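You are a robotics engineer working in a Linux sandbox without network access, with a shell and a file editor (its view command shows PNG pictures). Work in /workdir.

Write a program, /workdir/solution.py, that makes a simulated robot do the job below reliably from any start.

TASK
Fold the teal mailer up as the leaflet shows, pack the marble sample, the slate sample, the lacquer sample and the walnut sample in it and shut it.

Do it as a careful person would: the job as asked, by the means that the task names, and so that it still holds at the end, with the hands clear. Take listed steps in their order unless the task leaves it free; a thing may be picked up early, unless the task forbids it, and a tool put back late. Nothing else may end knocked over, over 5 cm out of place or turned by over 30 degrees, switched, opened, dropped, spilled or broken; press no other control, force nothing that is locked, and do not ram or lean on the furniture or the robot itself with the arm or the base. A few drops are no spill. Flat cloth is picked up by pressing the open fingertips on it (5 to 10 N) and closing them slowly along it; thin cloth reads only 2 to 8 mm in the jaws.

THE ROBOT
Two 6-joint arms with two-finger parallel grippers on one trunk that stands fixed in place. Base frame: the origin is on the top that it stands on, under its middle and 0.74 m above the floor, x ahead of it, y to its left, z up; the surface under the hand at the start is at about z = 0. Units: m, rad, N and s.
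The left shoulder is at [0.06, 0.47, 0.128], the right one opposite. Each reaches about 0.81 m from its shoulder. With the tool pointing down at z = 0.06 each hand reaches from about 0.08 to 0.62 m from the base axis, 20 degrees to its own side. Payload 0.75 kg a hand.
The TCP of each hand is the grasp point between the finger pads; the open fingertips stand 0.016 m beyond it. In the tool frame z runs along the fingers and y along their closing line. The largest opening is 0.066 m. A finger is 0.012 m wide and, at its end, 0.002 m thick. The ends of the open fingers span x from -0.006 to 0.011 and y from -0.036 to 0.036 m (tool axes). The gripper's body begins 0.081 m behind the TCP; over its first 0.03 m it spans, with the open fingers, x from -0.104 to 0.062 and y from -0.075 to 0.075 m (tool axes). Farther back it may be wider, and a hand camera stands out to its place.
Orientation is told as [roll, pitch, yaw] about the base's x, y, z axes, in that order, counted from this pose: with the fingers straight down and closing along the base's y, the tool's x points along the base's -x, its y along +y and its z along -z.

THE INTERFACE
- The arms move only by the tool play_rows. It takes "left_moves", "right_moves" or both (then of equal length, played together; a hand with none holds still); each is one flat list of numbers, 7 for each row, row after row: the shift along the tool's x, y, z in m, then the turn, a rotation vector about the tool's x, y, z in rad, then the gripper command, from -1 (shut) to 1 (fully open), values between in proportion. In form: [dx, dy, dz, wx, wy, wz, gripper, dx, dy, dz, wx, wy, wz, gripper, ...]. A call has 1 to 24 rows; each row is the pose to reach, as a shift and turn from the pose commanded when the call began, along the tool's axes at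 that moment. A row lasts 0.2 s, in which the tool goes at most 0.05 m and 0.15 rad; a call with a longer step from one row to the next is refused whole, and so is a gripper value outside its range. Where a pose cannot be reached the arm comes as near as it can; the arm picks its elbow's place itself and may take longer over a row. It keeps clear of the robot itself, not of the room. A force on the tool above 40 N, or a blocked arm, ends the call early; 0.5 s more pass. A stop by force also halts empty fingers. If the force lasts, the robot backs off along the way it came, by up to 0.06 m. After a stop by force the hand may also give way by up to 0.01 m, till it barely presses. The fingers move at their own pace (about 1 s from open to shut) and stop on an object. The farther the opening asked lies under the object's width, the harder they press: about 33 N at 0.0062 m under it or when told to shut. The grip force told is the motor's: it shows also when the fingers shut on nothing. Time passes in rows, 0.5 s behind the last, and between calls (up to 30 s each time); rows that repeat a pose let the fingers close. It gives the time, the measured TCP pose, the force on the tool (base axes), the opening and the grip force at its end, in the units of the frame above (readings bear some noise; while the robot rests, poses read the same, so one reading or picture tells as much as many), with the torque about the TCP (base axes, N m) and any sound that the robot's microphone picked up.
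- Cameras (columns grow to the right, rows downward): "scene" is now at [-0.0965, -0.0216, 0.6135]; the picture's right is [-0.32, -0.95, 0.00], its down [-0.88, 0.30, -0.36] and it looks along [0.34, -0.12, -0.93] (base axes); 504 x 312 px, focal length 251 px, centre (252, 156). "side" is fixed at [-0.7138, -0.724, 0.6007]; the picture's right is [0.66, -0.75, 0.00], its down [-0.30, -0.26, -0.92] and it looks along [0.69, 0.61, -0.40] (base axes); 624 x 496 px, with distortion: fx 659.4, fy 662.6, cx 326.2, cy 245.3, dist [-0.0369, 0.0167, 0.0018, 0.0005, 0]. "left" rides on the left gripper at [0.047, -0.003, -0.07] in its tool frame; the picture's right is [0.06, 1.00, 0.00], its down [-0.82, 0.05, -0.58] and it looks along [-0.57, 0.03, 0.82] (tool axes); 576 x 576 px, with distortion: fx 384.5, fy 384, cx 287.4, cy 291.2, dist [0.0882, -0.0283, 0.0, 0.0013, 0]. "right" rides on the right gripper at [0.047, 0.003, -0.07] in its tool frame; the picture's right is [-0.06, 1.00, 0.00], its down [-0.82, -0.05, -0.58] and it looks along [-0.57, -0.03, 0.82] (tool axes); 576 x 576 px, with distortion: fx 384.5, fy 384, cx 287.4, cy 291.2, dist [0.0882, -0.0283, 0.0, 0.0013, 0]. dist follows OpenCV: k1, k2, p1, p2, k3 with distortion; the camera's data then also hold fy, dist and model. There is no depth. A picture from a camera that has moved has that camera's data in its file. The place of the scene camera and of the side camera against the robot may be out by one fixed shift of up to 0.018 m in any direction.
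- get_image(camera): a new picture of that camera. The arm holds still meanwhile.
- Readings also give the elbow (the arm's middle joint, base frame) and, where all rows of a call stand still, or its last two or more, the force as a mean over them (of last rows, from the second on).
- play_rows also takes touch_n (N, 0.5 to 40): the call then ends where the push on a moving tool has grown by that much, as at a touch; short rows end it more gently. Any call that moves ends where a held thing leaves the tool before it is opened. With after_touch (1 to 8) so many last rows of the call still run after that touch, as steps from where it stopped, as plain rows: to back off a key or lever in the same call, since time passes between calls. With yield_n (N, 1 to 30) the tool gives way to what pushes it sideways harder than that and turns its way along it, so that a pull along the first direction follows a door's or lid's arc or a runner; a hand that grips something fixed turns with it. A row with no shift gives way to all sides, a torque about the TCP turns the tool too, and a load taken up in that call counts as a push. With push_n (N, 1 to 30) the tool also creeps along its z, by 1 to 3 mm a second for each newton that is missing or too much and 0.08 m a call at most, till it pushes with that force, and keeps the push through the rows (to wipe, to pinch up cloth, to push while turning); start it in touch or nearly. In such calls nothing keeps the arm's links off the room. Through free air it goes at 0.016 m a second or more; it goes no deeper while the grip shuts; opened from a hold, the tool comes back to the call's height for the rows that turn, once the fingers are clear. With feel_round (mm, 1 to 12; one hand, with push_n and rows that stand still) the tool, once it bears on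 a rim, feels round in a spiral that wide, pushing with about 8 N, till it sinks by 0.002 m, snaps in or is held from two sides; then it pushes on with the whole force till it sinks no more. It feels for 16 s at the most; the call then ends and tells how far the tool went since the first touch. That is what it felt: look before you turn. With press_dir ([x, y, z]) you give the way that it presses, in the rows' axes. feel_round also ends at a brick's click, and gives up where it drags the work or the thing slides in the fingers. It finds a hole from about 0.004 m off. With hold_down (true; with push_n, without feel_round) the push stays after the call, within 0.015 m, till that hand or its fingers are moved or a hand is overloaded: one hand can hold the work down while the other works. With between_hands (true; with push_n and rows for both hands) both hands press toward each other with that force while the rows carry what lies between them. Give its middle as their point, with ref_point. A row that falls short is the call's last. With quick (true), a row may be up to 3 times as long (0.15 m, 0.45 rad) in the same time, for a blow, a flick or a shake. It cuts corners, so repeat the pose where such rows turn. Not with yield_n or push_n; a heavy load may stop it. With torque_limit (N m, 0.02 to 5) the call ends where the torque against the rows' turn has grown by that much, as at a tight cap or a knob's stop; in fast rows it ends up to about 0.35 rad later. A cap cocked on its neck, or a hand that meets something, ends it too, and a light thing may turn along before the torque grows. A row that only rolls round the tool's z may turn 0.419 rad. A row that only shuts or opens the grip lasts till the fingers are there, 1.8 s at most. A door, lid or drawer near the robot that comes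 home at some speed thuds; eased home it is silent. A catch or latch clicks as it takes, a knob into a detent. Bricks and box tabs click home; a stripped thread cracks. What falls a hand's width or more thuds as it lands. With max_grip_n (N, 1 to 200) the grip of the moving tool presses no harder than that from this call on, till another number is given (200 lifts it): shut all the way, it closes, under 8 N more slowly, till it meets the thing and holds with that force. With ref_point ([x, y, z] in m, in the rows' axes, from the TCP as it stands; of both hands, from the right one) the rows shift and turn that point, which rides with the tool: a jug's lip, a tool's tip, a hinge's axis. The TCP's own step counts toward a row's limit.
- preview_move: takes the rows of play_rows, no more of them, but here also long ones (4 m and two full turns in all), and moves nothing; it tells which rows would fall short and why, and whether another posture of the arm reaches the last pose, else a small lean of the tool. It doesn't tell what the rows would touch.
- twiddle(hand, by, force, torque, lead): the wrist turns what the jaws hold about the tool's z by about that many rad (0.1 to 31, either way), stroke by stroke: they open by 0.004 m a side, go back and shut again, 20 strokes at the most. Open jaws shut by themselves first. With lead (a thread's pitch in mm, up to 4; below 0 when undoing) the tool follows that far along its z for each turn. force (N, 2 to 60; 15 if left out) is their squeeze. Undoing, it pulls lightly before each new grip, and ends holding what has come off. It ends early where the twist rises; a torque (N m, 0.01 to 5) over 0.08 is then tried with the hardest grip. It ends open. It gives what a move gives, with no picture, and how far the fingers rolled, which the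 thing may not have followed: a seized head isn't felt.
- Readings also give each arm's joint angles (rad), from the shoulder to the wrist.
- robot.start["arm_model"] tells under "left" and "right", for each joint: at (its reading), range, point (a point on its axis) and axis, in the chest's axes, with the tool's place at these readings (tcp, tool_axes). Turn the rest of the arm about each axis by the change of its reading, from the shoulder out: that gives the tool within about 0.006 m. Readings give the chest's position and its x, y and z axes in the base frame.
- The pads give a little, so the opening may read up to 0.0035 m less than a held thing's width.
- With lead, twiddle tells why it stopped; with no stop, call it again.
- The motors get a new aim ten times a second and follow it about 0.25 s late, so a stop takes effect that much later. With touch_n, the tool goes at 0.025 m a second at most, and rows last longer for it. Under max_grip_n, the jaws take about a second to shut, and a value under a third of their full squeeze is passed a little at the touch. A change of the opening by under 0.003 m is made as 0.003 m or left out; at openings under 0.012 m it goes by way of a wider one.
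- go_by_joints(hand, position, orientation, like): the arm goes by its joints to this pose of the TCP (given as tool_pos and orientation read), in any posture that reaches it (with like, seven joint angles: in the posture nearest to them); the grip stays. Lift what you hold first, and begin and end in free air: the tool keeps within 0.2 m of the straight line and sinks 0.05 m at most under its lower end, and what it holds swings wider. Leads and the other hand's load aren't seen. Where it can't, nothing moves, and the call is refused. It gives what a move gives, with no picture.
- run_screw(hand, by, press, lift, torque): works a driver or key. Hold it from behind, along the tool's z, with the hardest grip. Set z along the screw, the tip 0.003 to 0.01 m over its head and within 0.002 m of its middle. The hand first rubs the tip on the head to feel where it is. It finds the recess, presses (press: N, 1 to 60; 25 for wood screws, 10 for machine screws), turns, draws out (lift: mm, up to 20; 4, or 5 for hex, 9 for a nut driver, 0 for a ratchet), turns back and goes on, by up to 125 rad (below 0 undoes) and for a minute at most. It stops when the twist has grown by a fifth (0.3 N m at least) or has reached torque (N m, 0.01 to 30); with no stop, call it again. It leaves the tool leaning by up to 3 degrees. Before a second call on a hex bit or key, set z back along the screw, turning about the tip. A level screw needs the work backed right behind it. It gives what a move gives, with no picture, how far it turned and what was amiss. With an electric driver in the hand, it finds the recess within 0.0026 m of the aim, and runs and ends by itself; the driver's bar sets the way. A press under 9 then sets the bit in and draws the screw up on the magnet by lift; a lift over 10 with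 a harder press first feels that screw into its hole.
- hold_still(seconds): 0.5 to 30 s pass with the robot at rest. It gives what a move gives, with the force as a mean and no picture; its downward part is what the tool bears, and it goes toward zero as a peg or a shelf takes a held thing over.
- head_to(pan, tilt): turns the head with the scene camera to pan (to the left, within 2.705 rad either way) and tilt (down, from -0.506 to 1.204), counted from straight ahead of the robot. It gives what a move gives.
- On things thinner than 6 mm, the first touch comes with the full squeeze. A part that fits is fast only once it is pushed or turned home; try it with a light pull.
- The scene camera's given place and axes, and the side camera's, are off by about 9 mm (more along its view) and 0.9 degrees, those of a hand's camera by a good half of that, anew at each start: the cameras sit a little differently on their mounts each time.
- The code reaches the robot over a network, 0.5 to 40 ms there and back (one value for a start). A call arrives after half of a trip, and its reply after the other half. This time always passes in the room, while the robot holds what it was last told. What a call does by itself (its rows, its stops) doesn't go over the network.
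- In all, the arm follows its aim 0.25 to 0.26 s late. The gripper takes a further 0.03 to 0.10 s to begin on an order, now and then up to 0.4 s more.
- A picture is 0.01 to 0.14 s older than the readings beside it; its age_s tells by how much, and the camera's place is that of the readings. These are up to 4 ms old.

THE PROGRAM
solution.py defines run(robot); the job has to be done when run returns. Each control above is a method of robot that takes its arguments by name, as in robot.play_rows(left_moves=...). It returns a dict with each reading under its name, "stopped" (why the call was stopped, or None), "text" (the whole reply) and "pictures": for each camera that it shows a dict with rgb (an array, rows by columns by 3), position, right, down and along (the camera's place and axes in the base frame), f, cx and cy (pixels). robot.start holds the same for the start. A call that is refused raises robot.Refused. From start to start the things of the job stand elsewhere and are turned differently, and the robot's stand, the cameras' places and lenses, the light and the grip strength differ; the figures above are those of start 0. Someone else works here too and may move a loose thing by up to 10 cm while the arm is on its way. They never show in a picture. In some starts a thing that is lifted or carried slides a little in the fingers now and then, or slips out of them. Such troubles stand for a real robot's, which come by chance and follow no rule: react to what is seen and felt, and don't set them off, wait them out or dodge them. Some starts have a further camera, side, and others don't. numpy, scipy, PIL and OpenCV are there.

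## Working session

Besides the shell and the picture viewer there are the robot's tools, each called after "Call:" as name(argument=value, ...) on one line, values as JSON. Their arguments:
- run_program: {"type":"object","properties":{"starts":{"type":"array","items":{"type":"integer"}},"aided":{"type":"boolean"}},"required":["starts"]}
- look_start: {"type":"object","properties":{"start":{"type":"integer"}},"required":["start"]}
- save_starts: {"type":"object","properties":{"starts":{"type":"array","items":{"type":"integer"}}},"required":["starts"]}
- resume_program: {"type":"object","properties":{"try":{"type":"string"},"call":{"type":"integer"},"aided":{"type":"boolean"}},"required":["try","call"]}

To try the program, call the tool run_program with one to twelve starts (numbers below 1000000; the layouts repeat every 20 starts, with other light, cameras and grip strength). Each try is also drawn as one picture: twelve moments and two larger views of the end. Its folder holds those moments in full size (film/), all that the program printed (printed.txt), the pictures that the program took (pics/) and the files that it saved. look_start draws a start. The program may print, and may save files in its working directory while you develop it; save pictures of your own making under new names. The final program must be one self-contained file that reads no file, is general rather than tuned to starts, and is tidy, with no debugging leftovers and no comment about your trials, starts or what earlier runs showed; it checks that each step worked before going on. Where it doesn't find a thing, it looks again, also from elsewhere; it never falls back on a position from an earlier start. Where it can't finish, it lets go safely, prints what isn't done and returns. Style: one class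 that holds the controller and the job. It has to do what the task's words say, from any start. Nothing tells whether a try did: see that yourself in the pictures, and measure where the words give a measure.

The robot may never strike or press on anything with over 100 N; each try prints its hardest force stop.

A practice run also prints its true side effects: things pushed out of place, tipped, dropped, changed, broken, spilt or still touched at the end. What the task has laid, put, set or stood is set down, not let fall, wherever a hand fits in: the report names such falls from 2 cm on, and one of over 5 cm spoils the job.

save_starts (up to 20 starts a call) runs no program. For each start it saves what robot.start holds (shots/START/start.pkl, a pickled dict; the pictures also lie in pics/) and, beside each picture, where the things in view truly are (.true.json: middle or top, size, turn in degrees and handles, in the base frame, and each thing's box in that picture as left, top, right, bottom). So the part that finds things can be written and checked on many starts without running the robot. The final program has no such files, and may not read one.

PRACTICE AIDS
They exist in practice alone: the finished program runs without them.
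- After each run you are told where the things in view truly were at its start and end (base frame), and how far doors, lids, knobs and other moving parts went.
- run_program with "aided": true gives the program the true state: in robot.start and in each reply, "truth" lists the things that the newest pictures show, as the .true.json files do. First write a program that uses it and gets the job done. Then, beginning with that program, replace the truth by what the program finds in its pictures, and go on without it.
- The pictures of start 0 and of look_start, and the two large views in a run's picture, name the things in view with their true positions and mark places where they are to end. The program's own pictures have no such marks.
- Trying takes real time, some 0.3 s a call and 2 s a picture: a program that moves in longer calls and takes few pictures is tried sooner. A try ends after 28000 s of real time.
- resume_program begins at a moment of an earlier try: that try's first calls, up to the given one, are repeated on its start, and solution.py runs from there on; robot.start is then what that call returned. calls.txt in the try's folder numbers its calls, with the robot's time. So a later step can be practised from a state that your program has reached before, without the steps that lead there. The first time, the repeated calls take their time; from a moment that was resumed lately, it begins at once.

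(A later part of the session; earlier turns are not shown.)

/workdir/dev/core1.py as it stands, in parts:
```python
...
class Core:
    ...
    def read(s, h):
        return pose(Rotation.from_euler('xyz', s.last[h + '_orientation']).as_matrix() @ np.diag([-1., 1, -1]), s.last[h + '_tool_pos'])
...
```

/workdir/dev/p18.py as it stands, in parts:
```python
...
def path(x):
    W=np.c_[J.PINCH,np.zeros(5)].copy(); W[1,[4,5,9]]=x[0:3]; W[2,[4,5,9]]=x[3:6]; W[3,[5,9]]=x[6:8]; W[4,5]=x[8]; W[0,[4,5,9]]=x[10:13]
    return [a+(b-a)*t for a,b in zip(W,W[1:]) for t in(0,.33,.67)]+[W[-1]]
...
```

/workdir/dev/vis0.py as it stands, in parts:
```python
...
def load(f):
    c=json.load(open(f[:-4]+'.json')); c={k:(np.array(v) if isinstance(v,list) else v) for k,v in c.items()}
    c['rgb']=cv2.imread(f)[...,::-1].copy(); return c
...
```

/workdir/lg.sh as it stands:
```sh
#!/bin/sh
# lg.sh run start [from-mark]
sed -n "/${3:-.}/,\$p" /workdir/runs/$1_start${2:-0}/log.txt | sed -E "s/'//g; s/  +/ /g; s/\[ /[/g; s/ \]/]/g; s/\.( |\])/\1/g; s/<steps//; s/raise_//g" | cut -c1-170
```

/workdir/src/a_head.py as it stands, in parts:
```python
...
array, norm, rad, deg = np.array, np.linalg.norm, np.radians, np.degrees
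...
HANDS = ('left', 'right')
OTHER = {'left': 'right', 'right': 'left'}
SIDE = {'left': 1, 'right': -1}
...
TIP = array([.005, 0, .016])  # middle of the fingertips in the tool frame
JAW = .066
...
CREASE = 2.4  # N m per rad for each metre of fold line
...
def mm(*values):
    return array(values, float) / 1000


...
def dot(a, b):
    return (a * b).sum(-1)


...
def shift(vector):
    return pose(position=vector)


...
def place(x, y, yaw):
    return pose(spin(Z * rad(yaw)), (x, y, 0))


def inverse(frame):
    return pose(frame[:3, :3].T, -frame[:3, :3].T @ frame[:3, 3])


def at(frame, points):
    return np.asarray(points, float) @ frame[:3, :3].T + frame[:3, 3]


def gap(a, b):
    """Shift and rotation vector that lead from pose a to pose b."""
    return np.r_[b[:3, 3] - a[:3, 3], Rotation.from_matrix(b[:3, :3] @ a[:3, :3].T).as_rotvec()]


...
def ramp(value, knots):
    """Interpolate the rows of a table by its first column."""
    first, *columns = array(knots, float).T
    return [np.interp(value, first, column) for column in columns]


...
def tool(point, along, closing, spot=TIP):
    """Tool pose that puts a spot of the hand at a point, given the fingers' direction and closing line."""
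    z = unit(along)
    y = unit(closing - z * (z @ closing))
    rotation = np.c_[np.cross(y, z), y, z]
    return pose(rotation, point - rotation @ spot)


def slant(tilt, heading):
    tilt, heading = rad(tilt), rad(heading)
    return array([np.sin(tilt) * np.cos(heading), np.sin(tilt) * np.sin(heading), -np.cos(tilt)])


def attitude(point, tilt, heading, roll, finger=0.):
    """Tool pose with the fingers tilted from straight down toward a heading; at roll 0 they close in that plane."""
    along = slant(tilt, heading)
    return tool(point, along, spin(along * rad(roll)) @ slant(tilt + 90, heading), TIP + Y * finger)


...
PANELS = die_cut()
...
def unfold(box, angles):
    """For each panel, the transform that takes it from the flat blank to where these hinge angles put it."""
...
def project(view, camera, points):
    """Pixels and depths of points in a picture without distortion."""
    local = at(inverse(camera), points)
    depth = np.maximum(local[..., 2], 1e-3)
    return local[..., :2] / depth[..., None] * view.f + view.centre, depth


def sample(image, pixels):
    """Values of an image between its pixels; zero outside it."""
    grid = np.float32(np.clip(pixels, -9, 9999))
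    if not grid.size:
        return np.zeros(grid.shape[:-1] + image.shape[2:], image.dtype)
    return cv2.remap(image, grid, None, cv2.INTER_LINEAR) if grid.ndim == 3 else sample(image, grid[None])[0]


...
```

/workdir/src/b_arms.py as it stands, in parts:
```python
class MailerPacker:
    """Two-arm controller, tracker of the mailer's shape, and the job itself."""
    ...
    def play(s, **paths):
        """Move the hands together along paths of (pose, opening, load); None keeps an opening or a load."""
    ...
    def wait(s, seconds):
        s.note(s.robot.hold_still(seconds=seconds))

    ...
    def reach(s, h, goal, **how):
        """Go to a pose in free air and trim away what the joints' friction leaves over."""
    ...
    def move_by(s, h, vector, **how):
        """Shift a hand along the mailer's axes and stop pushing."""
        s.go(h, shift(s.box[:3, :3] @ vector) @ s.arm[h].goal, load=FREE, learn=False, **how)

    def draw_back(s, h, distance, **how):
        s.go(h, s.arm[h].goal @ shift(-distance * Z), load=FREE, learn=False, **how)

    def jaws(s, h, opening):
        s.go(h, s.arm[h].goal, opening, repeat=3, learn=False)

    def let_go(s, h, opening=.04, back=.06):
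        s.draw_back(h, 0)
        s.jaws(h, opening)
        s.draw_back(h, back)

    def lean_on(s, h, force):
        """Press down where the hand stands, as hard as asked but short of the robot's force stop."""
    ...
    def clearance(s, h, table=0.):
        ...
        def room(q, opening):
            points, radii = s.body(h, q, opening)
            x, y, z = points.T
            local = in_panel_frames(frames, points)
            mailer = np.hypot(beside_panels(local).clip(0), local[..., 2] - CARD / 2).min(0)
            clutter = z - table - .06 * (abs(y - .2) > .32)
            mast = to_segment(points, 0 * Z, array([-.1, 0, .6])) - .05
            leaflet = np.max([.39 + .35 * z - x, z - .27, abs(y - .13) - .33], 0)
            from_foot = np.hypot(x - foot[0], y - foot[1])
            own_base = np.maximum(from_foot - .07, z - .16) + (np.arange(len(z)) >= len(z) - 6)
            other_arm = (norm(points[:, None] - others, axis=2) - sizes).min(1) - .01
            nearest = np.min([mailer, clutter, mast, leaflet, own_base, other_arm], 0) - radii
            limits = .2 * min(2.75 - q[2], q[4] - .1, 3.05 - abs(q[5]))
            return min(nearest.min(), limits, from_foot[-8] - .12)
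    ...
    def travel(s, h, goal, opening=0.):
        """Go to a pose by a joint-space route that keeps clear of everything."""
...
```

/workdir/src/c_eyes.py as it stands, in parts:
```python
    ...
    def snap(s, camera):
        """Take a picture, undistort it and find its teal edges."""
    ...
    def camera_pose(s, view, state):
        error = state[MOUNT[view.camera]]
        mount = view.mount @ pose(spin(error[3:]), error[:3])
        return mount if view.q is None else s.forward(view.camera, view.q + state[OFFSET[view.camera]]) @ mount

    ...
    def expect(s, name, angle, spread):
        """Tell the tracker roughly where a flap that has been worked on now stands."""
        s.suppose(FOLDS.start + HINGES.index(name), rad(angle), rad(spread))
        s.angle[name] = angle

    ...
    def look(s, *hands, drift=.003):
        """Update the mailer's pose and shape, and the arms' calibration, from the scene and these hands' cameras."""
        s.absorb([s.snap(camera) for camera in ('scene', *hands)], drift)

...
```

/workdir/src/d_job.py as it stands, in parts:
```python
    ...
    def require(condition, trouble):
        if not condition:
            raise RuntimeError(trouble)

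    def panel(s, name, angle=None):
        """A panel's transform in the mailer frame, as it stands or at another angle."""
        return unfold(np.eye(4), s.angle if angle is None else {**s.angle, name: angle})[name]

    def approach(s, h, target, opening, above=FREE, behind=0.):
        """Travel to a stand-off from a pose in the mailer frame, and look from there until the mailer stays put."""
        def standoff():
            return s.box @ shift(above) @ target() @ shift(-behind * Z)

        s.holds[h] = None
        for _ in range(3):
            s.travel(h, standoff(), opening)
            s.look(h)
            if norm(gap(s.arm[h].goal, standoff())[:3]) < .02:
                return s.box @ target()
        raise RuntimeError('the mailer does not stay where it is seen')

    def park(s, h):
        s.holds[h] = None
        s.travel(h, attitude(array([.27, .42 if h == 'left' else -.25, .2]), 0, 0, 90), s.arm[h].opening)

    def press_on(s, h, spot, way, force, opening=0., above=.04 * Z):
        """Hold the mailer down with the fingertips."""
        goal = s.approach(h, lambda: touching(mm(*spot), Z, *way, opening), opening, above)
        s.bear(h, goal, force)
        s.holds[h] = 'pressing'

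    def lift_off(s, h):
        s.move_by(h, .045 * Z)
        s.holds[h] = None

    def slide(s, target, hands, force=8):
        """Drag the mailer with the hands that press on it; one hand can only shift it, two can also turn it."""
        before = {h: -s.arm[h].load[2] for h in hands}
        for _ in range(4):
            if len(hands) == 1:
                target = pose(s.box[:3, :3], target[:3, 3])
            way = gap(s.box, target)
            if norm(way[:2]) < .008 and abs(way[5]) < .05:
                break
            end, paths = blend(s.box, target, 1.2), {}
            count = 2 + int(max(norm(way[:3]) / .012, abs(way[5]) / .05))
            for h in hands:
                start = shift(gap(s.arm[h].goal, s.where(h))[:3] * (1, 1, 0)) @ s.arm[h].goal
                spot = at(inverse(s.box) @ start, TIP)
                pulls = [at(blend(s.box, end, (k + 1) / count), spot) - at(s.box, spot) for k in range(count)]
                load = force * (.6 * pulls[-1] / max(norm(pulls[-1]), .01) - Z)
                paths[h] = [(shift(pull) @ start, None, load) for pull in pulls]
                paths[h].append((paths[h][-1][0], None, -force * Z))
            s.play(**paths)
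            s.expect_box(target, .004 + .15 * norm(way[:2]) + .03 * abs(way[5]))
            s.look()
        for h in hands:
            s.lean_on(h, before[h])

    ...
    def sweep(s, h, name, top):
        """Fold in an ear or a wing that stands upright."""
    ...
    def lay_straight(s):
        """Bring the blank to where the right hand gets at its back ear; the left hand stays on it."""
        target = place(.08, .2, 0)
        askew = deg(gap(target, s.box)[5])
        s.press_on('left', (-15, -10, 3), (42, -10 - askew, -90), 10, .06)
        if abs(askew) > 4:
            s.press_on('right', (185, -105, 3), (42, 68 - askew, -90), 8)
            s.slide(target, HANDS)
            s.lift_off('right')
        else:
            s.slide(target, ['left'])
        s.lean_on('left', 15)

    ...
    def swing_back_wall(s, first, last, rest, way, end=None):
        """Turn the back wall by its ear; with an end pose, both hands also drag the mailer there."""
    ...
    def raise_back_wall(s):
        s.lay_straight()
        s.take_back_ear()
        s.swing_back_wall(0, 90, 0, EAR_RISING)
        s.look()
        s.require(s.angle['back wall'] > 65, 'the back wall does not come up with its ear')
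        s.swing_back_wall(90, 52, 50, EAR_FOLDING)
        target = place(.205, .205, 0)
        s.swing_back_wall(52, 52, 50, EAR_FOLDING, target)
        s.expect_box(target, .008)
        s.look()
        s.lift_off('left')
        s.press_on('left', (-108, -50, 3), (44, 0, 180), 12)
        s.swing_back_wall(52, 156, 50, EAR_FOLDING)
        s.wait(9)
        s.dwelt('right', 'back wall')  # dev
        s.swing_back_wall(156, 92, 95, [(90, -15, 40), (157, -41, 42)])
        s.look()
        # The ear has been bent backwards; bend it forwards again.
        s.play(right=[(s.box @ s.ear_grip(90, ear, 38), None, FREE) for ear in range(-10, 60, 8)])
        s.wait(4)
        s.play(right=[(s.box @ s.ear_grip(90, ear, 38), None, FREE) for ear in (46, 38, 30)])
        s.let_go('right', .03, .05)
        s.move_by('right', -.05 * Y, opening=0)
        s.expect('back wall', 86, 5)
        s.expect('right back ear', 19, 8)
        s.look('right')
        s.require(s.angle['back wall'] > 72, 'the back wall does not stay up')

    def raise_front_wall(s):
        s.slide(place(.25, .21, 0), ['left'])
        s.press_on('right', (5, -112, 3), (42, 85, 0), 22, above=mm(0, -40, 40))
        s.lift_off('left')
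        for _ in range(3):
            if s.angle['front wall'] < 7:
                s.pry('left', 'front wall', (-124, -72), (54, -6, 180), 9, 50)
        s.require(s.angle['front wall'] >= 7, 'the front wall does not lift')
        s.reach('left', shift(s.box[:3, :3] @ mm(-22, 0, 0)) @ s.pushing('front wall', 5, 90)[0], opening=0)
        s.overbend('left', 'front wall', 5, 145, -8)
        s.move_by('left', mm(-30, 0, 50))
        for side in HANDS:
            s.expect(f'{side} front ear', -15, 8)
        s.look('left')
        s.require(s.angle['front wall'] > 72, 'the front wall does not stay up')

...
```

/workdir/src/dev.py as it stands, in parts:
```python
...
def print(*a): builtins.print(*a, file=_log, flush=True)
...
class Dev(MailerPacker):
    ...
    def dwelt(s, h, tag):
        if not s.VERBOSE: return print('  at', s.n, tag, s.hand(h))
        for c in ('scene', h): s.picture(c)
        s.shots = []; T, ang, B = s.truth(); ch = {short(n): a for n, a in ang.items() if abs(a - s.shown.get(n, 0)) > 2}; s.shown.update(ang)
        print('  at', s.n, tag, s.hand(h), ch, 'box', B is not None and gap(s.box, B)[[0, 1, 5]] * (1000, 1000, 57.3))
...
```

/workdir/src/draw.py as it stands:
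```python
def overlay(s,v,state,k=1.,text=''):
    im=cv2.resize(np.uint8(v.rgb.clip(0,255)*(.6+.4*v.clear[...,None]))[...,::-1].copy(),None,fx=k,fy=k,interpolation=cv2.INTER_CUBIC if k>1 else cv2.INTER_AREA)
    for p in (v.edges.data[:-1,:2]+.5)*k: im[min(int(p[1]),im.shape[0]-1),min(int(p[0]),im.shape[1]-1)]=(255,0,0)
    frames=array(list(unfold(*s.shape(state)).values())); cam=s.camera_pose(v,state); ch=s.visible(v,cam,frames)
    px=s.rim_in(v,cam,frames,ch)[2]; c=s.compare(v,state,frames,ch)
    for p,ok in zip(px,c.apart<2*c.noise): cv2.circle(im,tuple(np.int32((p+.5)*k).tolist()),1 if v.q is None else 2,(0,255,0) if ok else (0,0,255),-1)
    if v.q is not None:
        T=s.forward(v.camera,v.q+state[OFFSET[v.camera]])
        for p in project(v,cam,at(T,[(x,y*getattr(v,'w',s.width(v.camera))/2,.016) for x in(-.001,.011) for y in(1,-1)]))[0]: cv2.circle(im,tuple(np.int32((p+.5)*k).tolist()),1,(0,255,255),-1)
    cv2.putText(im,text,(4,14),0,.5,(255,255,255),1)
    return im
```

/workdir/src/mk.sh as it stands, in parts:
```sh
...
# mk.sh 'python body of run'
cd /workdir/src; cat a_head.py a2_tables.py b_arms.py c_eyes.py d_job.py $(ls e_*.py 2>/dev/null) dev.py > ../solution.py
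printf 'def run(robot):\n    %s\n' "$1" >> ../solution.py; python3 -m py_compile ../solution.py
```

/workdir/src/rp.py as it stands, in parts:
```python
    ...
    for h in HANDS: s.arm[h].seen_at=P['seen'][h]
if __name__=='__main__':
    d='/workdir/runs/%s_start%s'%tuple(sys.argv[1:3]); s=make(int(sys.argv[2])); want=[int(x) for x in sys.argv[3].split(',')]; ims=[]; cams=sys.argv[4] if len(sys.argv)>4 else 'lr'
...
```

```bash
cd /workdir; ./lg.sh 064 19 "MARK calibrate_right" | head -16; cat src/tv1.py; sed -n 1,135p dev/plan.py | head -70
```

```text
MARK calibrate_right call 75 t 140.7
L 79 approach<press_on [134 175 33] e [3.7 -2.6 -0.4] s88 l81 
 bear bear<press_on z -1.2 l tip [-11.6 -10 5.6] err [0.2 0.1 -0] F 17 w 60.1
L 89 approach<press_on [134 175 33] e [2.7 -1.5 -0.5] s85 r61 
 bear bear<press_on z -1.0 r tip [185.3 -102.7 5.8] err [-0.1 -0 -0.1] F 12 w 0.0
L 98 slide<lay_straight [76 191 14] e [3.2 -1.8 -0.4] s88 
L 100 slide<lay_straight [81 203 13] e [3.7 -1.3 -0.5] s89 
L 102 slide<lay_straight [81 203 13] e [3.6 -1.4 -0.5] s89 
L 104 slide<lay_straight [81 203 13] e [3.7 -1.3 -0.5] s88 
L 116 approach<pry [81 204 13] e [3.4 -0.6 -0.4] s85 r77 
 bear bear<pry z 0.9 r tip [83.8 -146.5 26.3] err [0.1 -0.1 -0.1] F 11 w 64.7
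L 128 pry<take_back_ear [82 204 14] e [3.8 -0.7 -0.5] s86 r73 rbe 21(-1) 
L 137 back_wall [82 203 13] e [4.4 -1.7 -0.6] s84 rbe -20(-1) bwa 90(+1) 
L 140 back_wall [202 200 2] e [3.5 -1.9 -0.6] s80 rbe 3(-0) bwa 51(-1) 
L 146 approach<press_on [204 201 2] e [3.5 -2.1 -0.6] s80 l79 
 bear bear<press_on z -1.4 l tip [-107.6 -46.5 2.8] err [0.1 0.1 -0.1] F 19 w 0.0
import pickle,json,glob,time,sys
src=''.join(open('/workdir/src/'+f).read() for f in('a_head.py','b_arms.py','c_eyes.py'))
exec(src); exec(open('/workdir/src/draw.py').read())
np.set_printoptions(precision=3,suppress=True,linewidth=200)
class R:
    def __init__(s,n): s.start=pickle.load(open('/workdir/shots/%d/start.pkl'%n,'rb'))
    def get_image(s,camera): return s.start
MailerPacker.fitted=lambda *a:0
ims=[]
print(len(RIM.point),[len(cv2.convexHull(np.float32(p.outline))) for p in PANELS.values()])
for n in range(20):
    s=MailerPacker(R(n)); t0=time.time(); v=s.snap('scene'); s.expect_box(place(.15,.1,0),.1)
    x,y,yaw=s.search(v,(.25,.35,np.pi)); s.expect_box(place(x,y,deg(yaw)),.02); t1=time.time()
    s.absorb([v],.001); t2=time.time()
    T=json.load(open(glob.glob('/workdir/shots/%d/pics/*scene.true.json'%n)[0])); T=T if isinstance(T,list) else T['things']
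    m=[t for t in T if t['name']=='teal mailer']
    m=m and m[0]
    print(n,array([x,y,deg(yaw)]),s.state[PLACE]*(1,1,57.3),m and (m['centre'][:2],round(m['yaw']+90,1)),'%.2f'%s.agreement['scene'],'%.2f %.2f'%(t1-t0,t2-t1))
    if n in(0,3,5,8,11,17): ims.append(overlay(s,v,s.state,1.3))
cv2.imwrite('/tmp/m.png',np.vstack([np.hstack(ims[:3]),np.hstack(ims[3:])]))
import pickle,numpy as np,cv2
from scipy.spatial import ConvexHull
exec(open('/workdir/dev/core1.py').read()+open('/workdir/dev/model1.py').read())
np.set_printoptions(precision=2,suppress=True,linewidth=200)
class _R: start=pickle.load(open('/workdir/shots/0/start.pkl','rb'))
C=Core(_R)
def box(x,y,z): return A([[a,b,c] for a in x for b in y for c in z])
def hand_parts(w):
    P={}
    for k,n in((1,'f+'),(-1,'f-')):
        P[n]=np.r_[box((-.001,.011),(k*w/2,k*(w/2+.002)),(.016,)),box((-.026,.030),(k*(w/2+.002),k*(w/2+.024)),(-.046,)),box((-.02,.02),(k*(w/2+.003),k*(w/2+.022)),(-.069,))]
    P['rail']=box((-.02,.02),(-.075,.075),(-.092,-.069))
    P['cube']=box((.02,.06),(-.011,.011),(-.085,-.06))
    P['body']=box((-.035,.035),(-.035,.035),(-.225,-.089))
    P['d405']=np.r_[box((-.125,-.06),(-.03,.03),(-.145,-.1)),box((-.104,),(-.03,.03),(-.083,)),box((-.03,),(-.02,.02),(-.13,-.11))]
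    return P
_H={}
def hulls(w):
    w=round(w,3)
    if w not in _H:
        _H[w]={}
        for n,p in hand_parts(w).items():
            h=ConvexHull(p); e=np.unique(h.equations.round(5),axis=0)
            E={tuple(sorted((s[i],s[j]))) for s in h.simplices for i,j in((0,1),(1,2),(0,2))}
            pts=np.concatenate([np.linspace(p[a],p[b],2+int(np.linalg.norm(p[a]-p[b])/.02)) for a,b in E])
            _H[w][n]=(e,pts,p,h.simplices)
    return _H[w]
def cloud(outline):
    o=(outline*1000).astype(np.float32); g=np.mgrid[o[:,0].min():o[:,0].max():7,o[:,1].min():o[:,1].max():7].reshape(2,-1).T
    g=A([p for p in g if cv2.pointPolygonTest(o,(float(p[0]),float(p[1])),False)>0]).reshape(-1,2)
    e=np.concatenate([np.linspace(a,b,2+int(np.linalg.norm(a-b)/4)) for a,b in zip(o,np.roll(o,1,0))])
    g=np.r_[g,e]/1000; return np.c_[g,np.full(len(g),.0015)]
CLOUD={n:cloud(p.outline) for n,p in PANELS.items()}
def segd(P,a,b):
    t=np.clip((P-a)@(b-a)/((b-a)@(b-a)),0,1); return np.linalg.norm(P-a-t[:,None]*(b-a),axis=1)
def env(P,keep=0):
    d={'mast':segd(P,A([0,0,0.]),A([-.10,0,.6])).min()-.03-keep,'foot':np.maximum(np.hypot(P[:,0],P[:,1])-.05,P[:,2]-.06).min(),
       'leaf':np.maximum(np.maximum((.39+.35*P[:,2]-P[:,0])*.94,P[:,2]-.27),np.maximum(P[:,1]-.46,-.2-P[:,1])).min()}
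    for y in(.47,-.47):
        r=np.hypot(P[:,0]-.06,P[:,1]-y); d['base%d'%np.sign(y)]=np.minimum(np.maximum(r-.11,P[:,2]-.03),np.maximum(r-.075,P[:,2]-.16)).min()
    return d
def check(B,ang,hands,skip=(),seeds={}):
    """hands: {h:(T,w)}; returns list of (clearance mm, what), joints"""
    F=unfold(B,ang); out=[]; W={}; Q={}
    cl={n:at(F[n],c) for n,c in CLOUD.items()}
    for h,(T,w) in hands.items():
        H=hulls(w); Ti=inv(T); loc={n:at(Ti,c) for n,c in cl.items()}
        seed=seeds.get(h)
        if seed is None:
            sh=C.arm[h].point[0]; best=None
            az=np.arctan2(*(at(T,-.2*Z)-sh)[1::-1])*C.arm[h].axis[0][2]
            for r in(-2,0,2):
                q,e=C.ik(h,T,A([az,.2,1.9,0,1.,r])); k=e*1e3+abs(q[3])+(q[4]<0)*.5
                if best is None or k<best[0]: best=k,q
            seed=best[1]
        q,e=C.ik(h,T,seed); Q[h]=q
        if e>.001: out.append((-e*1000,h[0]+':ik'))
        lim=np.minimum(q-C.arm[h].range[:,0],C.arm[h].range[:,1]-q); out.append((lim.min()*100,h[0]+':lim%d'%lim.argmin()))
        out.append(((2.7-q[2])*100,h[0]+':fold')); out.append(((.606-np.linalg.norm(at(T,-.2*Z)-C.arm[h].point[1]))*1000,h[0]+':reach'))
        W[h]=np.concatenate([at(T,v[1]) for v in H.values()])
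        for pn,(e,pts,_,_) in H.items():
            P=at(T,pts)
            if pn[0]=='f': P=P[pts[:,2]<.002]
            out.append((P[:,2].min()*1000,f'{h[0]}:{pn}/table'))
            for n,L in loc.items():
                if pn[0]=='f':
                    if (h,n) in skip or n=='base': continue
                    L=L[np.linalg.norm(L-TIP,axis=1)>.008]
                out.append((((L@e[:,:3].T+e[:,3]).max(1).min()-.0015)*1000,f'{h[0]}:{pn}/{n}'))
        out+=[(v*1000,f'{h[0]}/{n}') for n,v in env(W[h],.035).items()]
```

```bash
cd /workdir/src; cp -r ../src /tmp/src_064; python3 - <<'E'
import re
def sub(f,a,b):
    t=open(f).read(); assert t.count(a)==1,(f,a,t.count(a)); open(f,'w').write(t.replace(a,b))
sub('b_arms.py',"limits = .2 * min(2.75 - q[2], q[4] - .1, 3.05 - abs(q[5]))","limits = .2 * min(2.75 - q[2], q[2] - .2, q[4] - .1, 2.2 - q[4], 3.05 - abs(q[5]))")
sub('d_job.py',"s.travel(h, attitude(array([.27, .42 if h == 'left' else -.25, .2]), 0, 0, 90), s.arm[h].opening)","s.travel(h, attitude(array([.3, .44 * SIDE[h], .2]), 0, 0, -90), s.arm[h].opening)")
sub('d_job.py',"def slide(s, target, hands, force=8):","def slide(s, target, forces, rounds=4):")
sub('d_job.py',"""        before = {h: -s.arm[h].load[2] for h in hands}
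        for _ in range(4):
            if len(hands) == 1:""","""        before = {h: -s.arm[h].load[2] for h in forces}
        for _ in range(rounds):
            if len(forces) == 1:""")
sub('d_job.py',"""            for h in hands:
                start = shift(gap""","""            for h, force in forces.items():
                start = shift(gap""")
sub('d_job.py',"""        for h in hands:
            s.lean_on(h, before[h])""","""        for h in forces:
            s.lean_on(h, before[h])""")
sub('d_job.py',"""        if abs(askew) > 4:
            s.press_on('right', (185, -105, 3), (42, 68 - askew, -90), 8)
            s.slide(target, HANDS)
            s.lift_off('right')
        else:
            s.slide(target, ['left'])
""","""        for _ in range(3):
            if abs(askew) < 5:
                break
            s.press_on('right', (185, -100, 3), (42, 68 - askew, -90), 8)
            s.slide(target, {'left': 6, 'right': 9}, 1)
            s.lift_off('right')
            askew = deg(gap(target, s.box)[5])
        s.slide(target, {'left': 8})
""")
sub('d_job.py',"s.slide(place(.25, .21, 0), ['left'])","s.slide(place(.25, .21, 0), {'left': 8})")
sub('d_job.py',"""        s.swing_back_wall(156, 92, 95, [(90, -15, 40), (157, -41, 42)])
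""","""        s.swing_back_wall(156, 92, 95, [(90, -15, 40), (157, -41, 42)])
        s.expect('left back ear', -16, 8)
""")
sub('d_job.py',"""        s.look(h)
        s.require(s.clicks >= heard + 2, f'the tabs of the {h} wall have not clicked')""","""        s.look(h)
        for u in (-20, -5, -35):
            if s.clicks < heard + 2:
                s.press_on(h, (u, SIDE[h] * 95, 65), (18, -90 * SIDE[h], 90 * SIDE[h]), 15)
                s.lift_off(h)
        s.require(s.clicks >= heard + 2, f'the tabs of the {h} wall have not clicked')""")
E
cat > e_lid.py <<'E'

    # ------------------------------------------------------------------ lid

    def grip_lid(s, h):
        """Take the upright lid from above, so that it stands still while a wing is folded."""
        def top():
            u = at(s.panel('lid'), mm(238, 0, 1.5))[0]
            return attitude(array([u, 0 if h == 'left' else -.012, .185]), 10 if h == 'left' else 25, -90 * SIDE[h], 90)

        s.reach(h, s.approach(h, top, .05, behind=.09))
        s.jaws(h, 0)
        s.lean_on(h, 9)
        s.holds[h] = 'lid'
        s.look()

    def fold_wing(s, h):
        name, other = f'{h} lid wing', OTHER[h]
        s.park(h)
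        s.grip_lid(other)
        for top in (145, 152):
            if s.angle[name] < 74:
                s.sweep(h, name, top)
        s.let_go(other, .04, .09)
        s.holds[other] = None
        s.require(s.angle[name] > 65, f'the {name} does not stay in')

    def steady(s):
        if s.holds['right'] != 'pressing':
            s.park('left')
            s.press_on('right', (-38, -94, 65), (35, 90, 90), 10)

    def crease_tuck(s):
        """Fold the tuck flap over, only so far that it keeps the spring that holds the lid shut."""
        def grip(angle):
            along = -array([np.cos(rad(35)), np.sin(rad(35)), 0])
            return s.panel('tuck flap', angle) @ tool(mm(270, 20, 1.5), along, -Z)

        def row(angle, rest):
            force = CREASE * PANELS['tuck flap'].length * rad(np.clip(angle - rest, 0, .42 * angle + 5)) / .12
            return s.box @ grip(angle), 0, s.box[:3, 0] * force

        s.steady()
        s.reach('left', s.approach('left', lambda: grip(s.angle['tuck flap']), .05, behind=.06))
        s.jaws('left', 0)
        first = s.angle['tuck flap']
        s.play(left=[row(angle, first) for angle in np.linspace(first, 95, 17)])
        s.wait(8)
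        s.dwelt('left', 'tuck')  # dev
        s.play(left=[row(angle, 55) for angle in np.linspace(95, 55, 8)])
        s.let_go('left', .03, .06)
        s.expect('tuck flap', 55, 8)
        s.look('left')
        s.require(s.angle['tuck flap'] > 40, 'the tuck flap does not stay bent')

    @staticmethod
    def astride(point, tilt, finger):
        """The left hand over the lid's edge, one finger before it and one behind, in the mailer frame."""
        closing = array([np.cos(rad(tilt)), 0, np.sin(rad(tilt))])
        return tool(point, np.cross(Y, closing) * np.cos(rad(12)) - Y * np.sin(rad(12)), closing, TIP + finger * Y)

    def forking(s, lid, tuck, tilt, reach, forward, down):
        """Row for one finger on the tuck flap and one on the lid: the opening sets the angle between the two."""
        frames = unfold(np.eye(4), {'back wall': 90, 'lid': lid, 'tuck flap': tuck})
        point, normal = at(frames['tuck flap'], mm(244.1 + reach, 10, 0)), frames['lid'][:3, 2]
        opening = (at(frames['lid'], mm(200, 0, 0)) - point) @ normal / (slant(tilt + 90, 0) @ normal)
        return s.box @ s.astride(point, tilt, -opening / 2), opening, s.box[:3, :3] @ (forward, 0, -down)

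    def shut_lid(s):
        s.steady()

        def resting():
            lid = s.angle['lid'] + s.angle['back wall'] - 90
            return lid, s.angle['tuck flap'], *ramp(lid, LID_CLOSING)[1:3], 0, 0

        opening = s.forking(*resting())[1] + .008
        goal = s.approach('left', lambda: inverse(s.box) @ s.forking(*resting())[0], opening, .05 * Z)
        s.reach('left', shift(.012 * Z) @ goal)
        start = np.clip(resting()[0], 0, 45)
        bent = start, *ramp(start, LID_CLOSING)
        knots = [resting(), (start, 90, *bent[2:]), bent] + [knot for knot in LID_CLOSING if knot[0] > start]
        for a, b in zip(knots, knots[1:]):
            s.play(left=[s.forking(*knot) for knot in np.linspace(a, b, 7)[1:]])
            s.dwelt('left', str(b[:2]))  # dev
            if b[0] == 46:
                s.draw_back('right', .08)
                s.holds['right'] = None
        s.press_lid()

    def press_lid(s):
        """With the tuck flap inside, take the finger off it and push the lid down with the other one."""
        def lid(angle):
            return unfold(np.eye(4), {'back wall': 90, 'lid': angle})['lid']

        first, _, tilt = LID_CLOSING[-1][:3]
        arm, rows = s.arm['left'], []
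        spot = at(inverse(s.box @ lid(first)) @ arm.goal, TIP + Y * arm.opening / 2)
        for angle in np.linspace(first, 92, 14):
            lean, opening = ramp(angle, [(first, tilt, arm.opening), (76, 0, JAW)])
            rows.append((s.box @ s.astride(at(lid(angle), spot), lean, opening / 2), opening, -5 * Z))
        s.play(left=rows)
        s.lean_on('left', 12)
        s.wait(8)
        s.dwelt('left', 'down')  # dev
        s.move_by('left', .08 * Z, step=.008)
        for name, angle, spread in (('back wall', 90, 1), ('lid', 85, 15), ('tuck flap', 88, 8)):
            s.expect(name, angle, spread)
        s.look('left')
        s.require(s.angle['lid'] > 84, 'the lid does not stay shut')
E
cat >> a2_tables.py <<'E'

# Angles of lid and tuck flap; the hand's tilt; the finger's reach along the flap; its push backward and downward.
LID_CLOSING = [(0, 112, 0, 42, 0, 5), (25, 113, 0, 42, 1, 4), (46, 115, 13, 40, 2, 4), (56, 116, 20, 39, 3, 4),
               (61, 116, 23, 38, 3, 4), (67, 112, 26, 37, 2, 4)]
E
cd /workdir; grep -h -A40 "shutting" runs/062_start0/log.txt | grep -E "shutting|down|press|shut" | cut -c1-230 | head -24
```

```text
TR shutting t 885.7 [0.242, 0.073, 0.002] 0.9 tilt 0 {'tf': 87.8, 'rwat': 80.8, 'rfe': 89.6, 'rowa': 89.6, 'riwa': 98.5, 'l': 3.2, 'rbe': 89.5, 'rlwi': 83.7, 'llwi': 83.6, 'fwa': 90.1, 'bwa': 89.5}
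TR shutting t 887.9 [0.242, 0.073, 0.002] 0.9 tilt 0 {'tf': 111.0, 'rwat': 80.8, 'rfe': 89.6, 'rowa': 89.6, 'riwa': 98.5, 'l': 3.7, 'rlwi': 83.7, 'llwi': 83.6, 'fwa': 90.1, 'lwat': 80.8}
TR shutting t 889.7 [0.242, 0.073, 0.002] 0.9 tilt 0 {'tf': 113.1, 'rwat': 80.8, 'rfe': 89.6, 'l': 22.7, 'rowa': 89.6, 'riwa': 98.5, 'rlwi': 83.7, 'llwi': 83.6, 'fwa': 90.1, 'lwat': 80.8}
TR shutting t 891.9 [0.242, 0.073, 0.002] 0.9 tilt 0 {'tf': 109.0, 'rwat': 80.8, 'rlwi': 88.0, 'rfe': 89.6, 'l': 47.5, 'rowa': 89.6, 'riwa': 98.5, 'llwi': 88.0, 'fwa': 90.1, 'lwat': 80.8}
TR shutting t 894.8 [0.242, 0.073, 0.002] 0.7 tilt 0 {'tf': 107.3, 'l': 56.6, 'fwa': 90.1, 'llwi': 88.2, 'rlwi': 88.2, 'rwat': 80.8, 'lwat': 80.8, 'liwa': 98.5, 'rfe': 89.6, 'bwa': 91.2, 'lowa': 89.6}
TR shutting t 896.6 [0.242, 0.073, 0.002] 0.8 tilt 0 {'tf': 106.6, 'l': 63.4, 'fwa': 90.1, 'llwi': 88.4, 'lwat': 80.8, 'rlwi': 88.4, 'rwat': 80.8, 'liwa': 98.5, 'lowa': 89.6, 'bwa': 91.2, 'rfe': 89.6}
TR shutting t 898.4 [0.243, 0.073, 0.002] 0.4 tilt 0 {'tf': 105.2, 'l': 68.8, 'fwa': 89.8, 'llwi': 88.6, 'lwat': 80.8, 'rwat': 80.8, 'rlwi': 88.6, 'liwa': 98.5, 'lowa': 89.6, 'bwa': 91.2, 'rfe': 89.6}
down l tip [-45.5  13.4  63.5] err [2.7 3.  0.3] [ 0.7 -0.1  0.3] F [1.0, 0.6, 12.4] w 0.0639 q [ 1.2   0.16  1.89  0.12  0.89 -0.44]
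TR down t 901.7 [0.243, 0.073, 0.002] 0.2 tilt 0 {'l': 91.0, 'fwa': 89.2, 'tf': 88.6, 'lwat': 80.8, 'llwi': 89.1, 'liwa': 98.4, 'rwat': 80.8, 'lowa': 89.6, 'rlwi': 89.1, 'rfe': 89.5, 'bwa': 91.2}
TR pressed t 911.8 [0.243, 0.073, 0.002] 0.4 tilt 0 {'l': 91.0, 'fwa': 89.2, 'tf': 88.6, 'lwat': 80.9, 'llwi': 89.1, 'liwa': 98.4, 'rwat': 80.8, 'lowa': 89.6, 'rlwi': 89.1, 'rfe': 89.5, 'bwa': 91.2}
TR shut t 914.6 [0.243, 0.073, 0.002] 0.2 tilt 0 {'rwat': 80.8, 'l': 91.0, 'rfe': 89.5, 'fwa': 89.2, 'tf': 88.6, 'rowa': 89.6, 'rlwi': 89.1, 'riwa': 98.4, 'lwat': 80.9, 'llwi': 89.1, 'liwa': 98.4}
TR shut t 935.1 [0.243, 0.073, 0.002] 0.2 tilt 0 {'rwat': 80.8, 'l': 91.0, 'rfe': 89.5, 'rowa': 89.6, 'rlwi': 89.1, 'fwa': 89.2, 'tf': 88.6, 'riwa': 98.4, 'lwat': 80.9, 'llwi': 89.1, 'liwa': 98.4}
MARK shut call 773 t 936.1
```

```bash
cd /workdir/src; cat > e_a_samples.py <<'E'

    # ------------------------------------------------------------------ samples

    def stands_out(s, view, poses, base, margin):
        """How well a block at each pose (x, y, yaw) differs from what is round it, and its tone against that."""
        camera, middle, way = s.camera_pose(view, s.state), poses[:, :1] + 1j * poses[:, 1:2], np.exp(1j * poses[:, 2:])

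        def tones(spots, height):
            flat = middle + spots * way
            points = np.dstack([flat.real, flat.imag, base + height + 0 * flat.real])
            return sample(view.tones, project(view, camera, points)[0])

        far = (((complex(*camera[:2, 3]) - middle) / way - BLOCK_RIM) / BLOCK_SIDES).real < 0
        top = tones(.55 * BLOCK_RIM, BLOCK[2])
        tone = top.mean(1, keepdims=True)
        inside, outside = (tones(BLOCK_RIM + step * BLOCK_SIDES, BLOCK[2] * far) for step in (-margin, margin))
        shown = outside[..., 3] + .01
        around = (outside * shown[..., None]).sum(1, keepdims=True) / shown.sum(1)[:, None, None]
        contrast = (around - tone)[..., :3]

        def unlike(points):
            return (dot((points - tone)[..., :3], contrast) / (dot(contrast, contrast) + .01)).clip(0, 1)

        score = (unlike(outside) * shown).sum(1) / (shown.sum(1) + 2) - unlike(inside).mean(1) - unlike(top).mean(1)
        return score * tone[:, 0, 3], -contrast[:, 0]

    def blocks(s, camera, middle, reach, base=.006):
        """The sample-sized blocks that a camera shows within some reach of a place, the plainest first."""
        view, found = s.snap(camera), []
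        red, green, blue = np.moveaxis(np.log(view.rgb + 20), 2, 0)
        view.tones = np.dstack([green, 2 * (red - blue), 2 * (red - green), view.clear])
        steps = np.arange(-reach, reach + .001, .006)
        poses = np.stack(np.meshgrid(middle[0] + steps, middle[1] + steps, rad([0, 30, 60])), -1).reshape(-1, 3)
        rough = np.concatenate([s.stands_out(view, part, base, .009)[0] for part in np.array_split(poses, 9)])
        for _ in range(8):
            best = poses[[rough.argmax()]] + np.outer(rad([0, 90]), Z)
            rough[norm(poses[:, :2] - best[0, :2], axis=1) < .035] = -9
            for share in (1, .5, .2):
                tried = np.resize(best, (400, 3)) + s.chance.uniform(-1, 1, (400, 3)) * (.008, .008, .4) * share
                scores, tones = s.stands_out(view, tried, base, .0035)
                best = tried[np.argsort(-scores)[:10]]
            x, y, yaw = best[:4].mean(0) if np.ptp(best[:4, 2]) < .3 else best[0]
            found.append(SimpleNamespace(middle=array([x, y, base + BLOCK[2] / 2]), yaw=deg(yaw), score=scores.max(),
                                         tone=tones[scores.argmax()]))
        s.seen = view  # dev
        return sorted(found, key=lambda block: -block.score)
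E
cat >> a2_tables.py <<'E'

BLOCK = mm(40, 50, 16)
BLOCK_SIDES = np.repeat([1, 1j, -1, -1j], 4)
BLOCK_RIM = array([complex(*BLOCK[:2] / 2 * (spot.real, spot.imag))
                   for spot in BLOCK_SIDES * (1 + 1j * np.tile([-.75, -.25, .25, .75], 4))])
E
cat > ts1.py <<'E'
import pickle,json,glob,time,sys
sys.path.insert(0,'/workdir/src'); from lay import L
src=''.join(open('/workdir/src/'+f).read() for f in('a_head.py','a2_tables.py','b_arms.py','c_eyes.py','d_job.py','e_a_samples.py'))
exec(src)
np.set_printoptions(precision=2,suppress=True,linewidth=200)
class R:
    def __init__(s,n): s.start=pickle.load(open('/workdir/shots/%d/start.pkl'%n,'rb'))
    def get_image(s,camera): return s.start
def draw(s,v,bl,k=2):
    im=cv2.resize(np.uint8(v.rgb.clip(0,255)*(.6+.4*v.clear[...,None]))[...,::-1].copy(),None,fx=k,fy=k,interpolation=cv2.INTER_CUBIC)
    for b in bl:
        P=at(place(*b.middle[:2],b.yaw),[(x*.02,y*.025,b.middle[2]+.008) for x,y in((1,1),(1,-1),(-1,-1),(-1,1))]); p=(project(v,s.camera_pose(v,s.state),P)[0]+.5)*k
        cv2.polylines(im,[np.int32(p)],True,(0,255,0) if b.score>.45 else (0,0,255)); cv2.putText(im,'%.0f'%(b.score*100),np.int32(p[0]).tolist(),0,.4,(0,0,255),1)
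    return im
if __name__=='__main__':
  ims=[]
  for n in range(20):
    s=MailerPacker(R(n)); t0=time.time(); bl=s.blocks('scene',(.17,-.2),.25); t=time.time()-t0; out=''
    used=set()
    for name in('marble','slate','lacquer','walnut'):
        T=L[n][name+' sample']; i=min(range(len(bl)),key=lambda i:norm(bl[i].middle[:2]-T['centre'][:2])); b=bl[i]
        if norm(b.middle[:2]-T['centre'][:2])<.035: used.add(i); out+=' %s %.0f y%+.0f %s'%(name[0],b.score*100,(b.yaw-T['yaw']+90)%180-90,(b.tone*100).round().astype(int))
        else: out+=' %s MISSED'%name[0]
    print(n,'%.1fs'%t,re.sub(r'\s+',' ',out),'| false',[round(b.score*100) for i,b in enumerate(bl) if i not in used][:2])
    im=draw(s,s.seen,bl); c=project(s.seen,s.camera_pose(s.seen,s.state),array([np.mean([L[n][k+' sample']['centre'] for k in('marble','slate')],0)]))[0][0]*2
    ims.append(cv2.getRectSubPix(im,(240,200),(float(c[0]),float(c[1]))))
  cv2.imwrite('/tmp/m.png',np.vstack([np.hstack(ims[i:i+5]) for i in range(0,20,5)]))
E
OMP_NUM_THREADS=1 python3 ts1.py
```

```text
0 0.2s  m 62 y-1 [ 24 -47 -18] s 66 y-0 [-26 -60 -22] l 69 y-0 [-43 -55 -18] w 77 y-0 [-43 12 19] | false [48, 38]
1 0.2s  m 60 y+1 [ 22 -50 -19] s 45 y+0 [-28 -67 -24] l 52 y-2 [-50 -57 -16] w 76 y-0 [-49 19 24] | false [43, 39]
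2 0.2s  m 43 y-7 [ 28 -45 -16] s 41 y-2 [-26 -59 -20] l 56 y+0 [-90 -53 -14] w 82 y-1 [-54 26 26] | false [59, 42]
3 0.2s  m 50 y+1 [ 34 -53 -20] s 52 y-3 [-23 -65 -23] l 55 y-1 [-78 -63 -18] w 78 y-2 [-53 18 22] | false [51, 43]
4 0.2s  m 48 y-4 [ 24 -44 -14] s 40 y-4 [-31 -66 -23] l 46 y+0 [-76 -57 -15] w 82 y+0 [-54 17 23] | false [57, 45]
5 0.2s  m 47 y+4 [ 26 -43 -15] s 47 y+1 [-22 -67 -23] l 47 y-0 [-79 -61 -19] w 76 y+0 [-46 11 19] | false [40, 38]
6 0.2s  m 55 y+3 [ 27 -48 -19] s 41 y+0 [-26 -68 -24] l 44 y-1 [-68 -69 -21] w 73 y+1 [-58 23 25] | false [37, 36]
7 0.2s  m 59 y+3 [ 19 -45 -16] s 51 y+2 [-21 -61 -22] l 61 y+0 [-39 -51 -15] w 77 y-1 [-46 14 21] | false [53, 42]
8 0.2s  m 57 y-2 [ 29 -70 -27] s 48 y-2 [-24 -56 -19] l 69 y-0 [-48 -39 -5] w 77 y+4 [-54 21 25] | false [49, 41]
9 0.2s  m 55 y+1 [ 21 -51 -17] s 48 y-1 [-34 -58 -21] l 56 y-0 [-54 -52 -15] w 75 y+1 [-46 21 24] | false [40, 38]
10 0.2s  m 49 y-0 [ 12 -53 -10] s 41 y+6 [-19 -42 -7] l 78 y+1 [-43 -17 11] w 75 y-0 [-47 37 39] | false [34, 33]
11 0.2s  m 48 y+0 [ 28 -56 -22] s 41 y-4 [-18 -66 -24] l 43 y-2 [-75 -57 -16] w 77 y-1 [-48 16 22] | false [46, 44]
12 0.2s  m 52 y-0 [ 37 -40 -14] s 47 y-1 [-27 -58 -22] l 43 y-0 [-71 -62 -19] w 79 y-3 [-39 3 13] | false [36, 33]
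13 0.2s  m 53 y-1 [ 26 -61 -22] s 40 y-0 [ 10 -52 -18] l 49 y-1 [-39 -53 -17] w 72 y+1 [-45 13 21] | false [42, 39]
14 0.2s  m 55 y+2 [ 19 -60 -21] s 56 y+0 [-36 -48 -15] l 75 y+1 [-31 -22 2] w 80 y-1 [-56 24 26] | false [44, 41]
15 0.2s  m 54 y+3 [ 17 -51 -14] s 50 y+4 [-21 -58 -21] l 59 y+2 [-58 -57 -19] w 78 y-0 [-41 12 18] | false [40, 36]
16 0.2s  m 48 y+6 [ 55 -45 -18] s 38 y-2 [-24 -60 -21] l 36 y+1 [-66 -46 -13] w 80 y-1 [-42 8 16] | false [40, 39]
17 0.2s  m MISSED s 52 y-3 [-23 -62 -22] l 51 y+0 [-59 -57 -17] w 79 y-2 [-53 22 26] | false [53, 39]
18 0.2s  m MISSED s 60 y+0 [-18 -66 -24] l 60 y+1 [-83 -62 -18] w 82 y-1 [-60 21 24] | false [45, 42]
19 0.2s  m 55 y+0 [ 36 -64 -28] s 48 y+1 [ 4 -67 -25] l 58 y-0 [-71 -56 -18] w 78 y+2 [-55 27 27] | false [46, 40]
```

View /tmp/m.png

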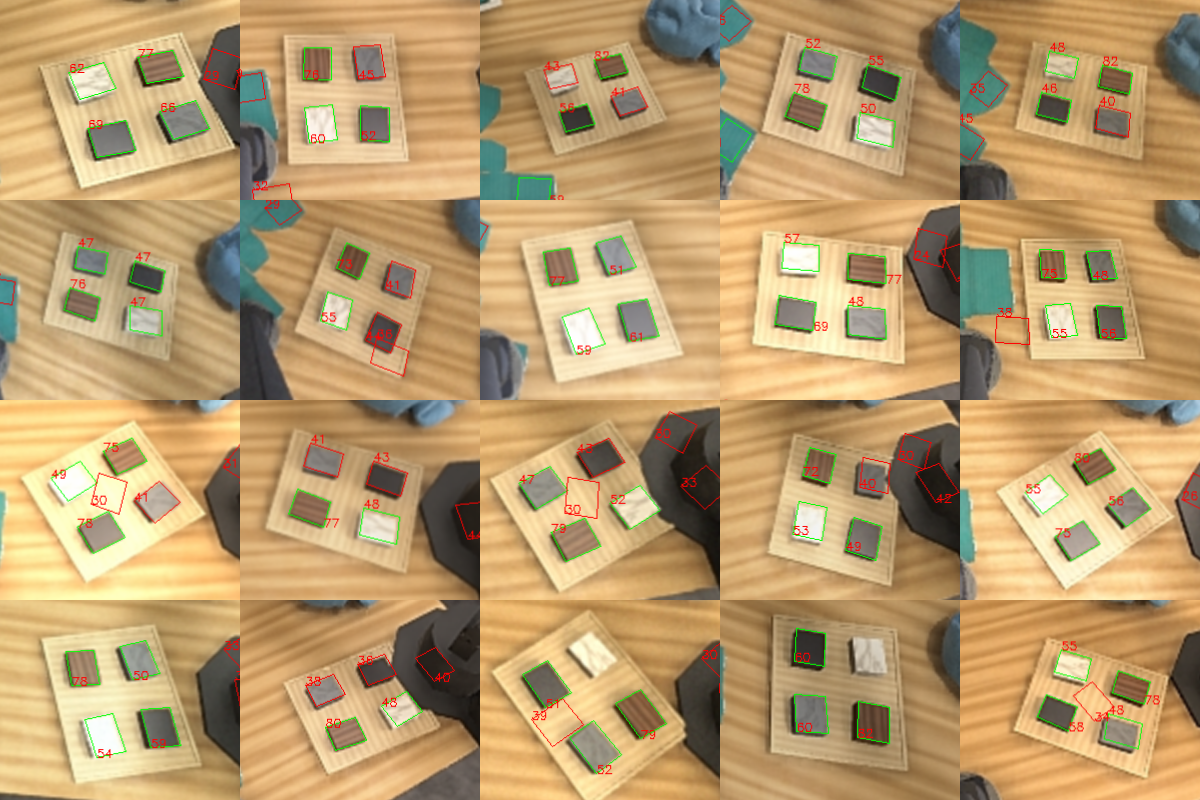

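```bash
cd /workdir/src; python3 - <<'E'
def sub(f,a,b):
    t=open(f).read(); assert t.count(a)==1,(f,a,t.count(a)); open(f,'w').write(t.replace(a,b))
f='e_a_samples.py'
sub(f,"""        return score * tone[:, 0, 3], -contrast[:, 0]""","""        darker, cooler = contrast[:, 0, :2].T
        on_wood = (outside[..., 1] > .3).mean(1)
        likely = (tone[:, 0, 2] > -.25) * (np.maximum(darker, cooler) / .3).clip(0, 1) * (on_wood / .7).clip(0, 1)
        return score * likely * tone[:, 0, 3], -contrast[:, 0]""")
sub(f,"""            x, y, yaw = best[:4].mean(0) if np.ptp(best[:4, 2]) < .3 else best[0]
            found.append(SimpleNamespace(middle=array([x, y, base + BLOCK[2] / 2]), yaw=deg(yaw), score=scores.max(),
                                         tone=tones[scores.argmax()]))
""","""            (x, y, yaw), ((score,), (tone,)) = best[0], s.stands_out(view, best[:1], base, .007)
            found.append(SimpleNamespace(middle=array([x, y, base + BLOCK[2] / 2]), yaw=deg(yaw), score=score, tone=tone))
""")
sub(f,"""                scores, tones = s.stands_out(view, tried, base, .0035)
                best = tried[np.argsort(-scores)[:10]]""","""                best = tried[np.argsort(-s.stands_out(view, tried, base, .0035)[0])[:10]]""")
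E
OMP_NUM_THREADS=1 python3 ts1.py | sed -E 's/\[[^]]*\] ([slw|])/\1/g'
```

```text
0 0.2s  m 74 y-0 s 83 y-2 l 78 y-1 w 79 y-0 | false [35, 31]
1 0.2s  m 75 y+1 s 74 y-1 l 75 y-2 w 76 y-1 | false [32, 29]
2 0.2s  m 61 y-7 s 72 y-1 l 74 y+1 w 82 y-1 | false [39, 36]
3 0.2s  m 73 y+1 s 79 y-3 l 76 y-1 w 79 y-1 | false [40, 35]
4 0.2s  m 66 y-3 s 73 y-4 l 71 y-0 w 83 y+1 | false [39, 39]
5 0.2s  m 68 y+5 s 73 y+1 l 73 y+0 w 80 y-0 | false [23, 23]
6 0.2s  m 75 y+3 s 72 y+0 l 71 y-1 w 79 y+1 | false [34, 30]
7 0.2s  m 74 y+2 s 76 y+2 l 79 y+0 w 80 y-1 | false [41, 22]
8 0.2s  m 72 y-2 s 75 y-2 l 78 y-1 w 73 y+4 | false [39, 39]
9 0.2s  m 70 y+2 s 76 y-1 l 77 y-0 w 71 y+1 | false [45, 45]
10 0.2s  m 61 y+0 s 58 y+6 l 81 y+2 w 74 y+1 | false [43, 38]
11 0.2s  m 69 y-1 s 72 y-4 l 71 y-1 w 79 y-1 | false [39, 35]
12 0.2s  m 51 y-1 s 77 y-0 l 72 y-1 w 78 y-3 | false [39, 36]
13 0.2s  m 69 y-1 s 29 y+0 l 74 y-1 w 71 y+1 | false [36, 30]
14 0.2s  m 69 y+2 s 78 y-0 l 79 y+2 w 76 y-1 | false [42, 42]
15 0.2s  m 76 y+2 s 77 y+4 l 80 y+1 w 77 y+1 | false [41, 39]
16 0.2s  m 67 y+6 s 70 y-1 l 57 y+1 w 79 y-0 | false [36, 31]
17 0.2s  m 63 y-5 s 80 y-2 l 78 y+0 w 78 y-2 | false [37, 35]
18 0.2s  m 46 y-3 s 82 y+1 l 78 y+1 w 79 y-1 | false [41, 32]
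19 0.2s  m 72 y+0 s 52 y+1 l 78 y-1 w 73 y+3 | false [35, 31]
```

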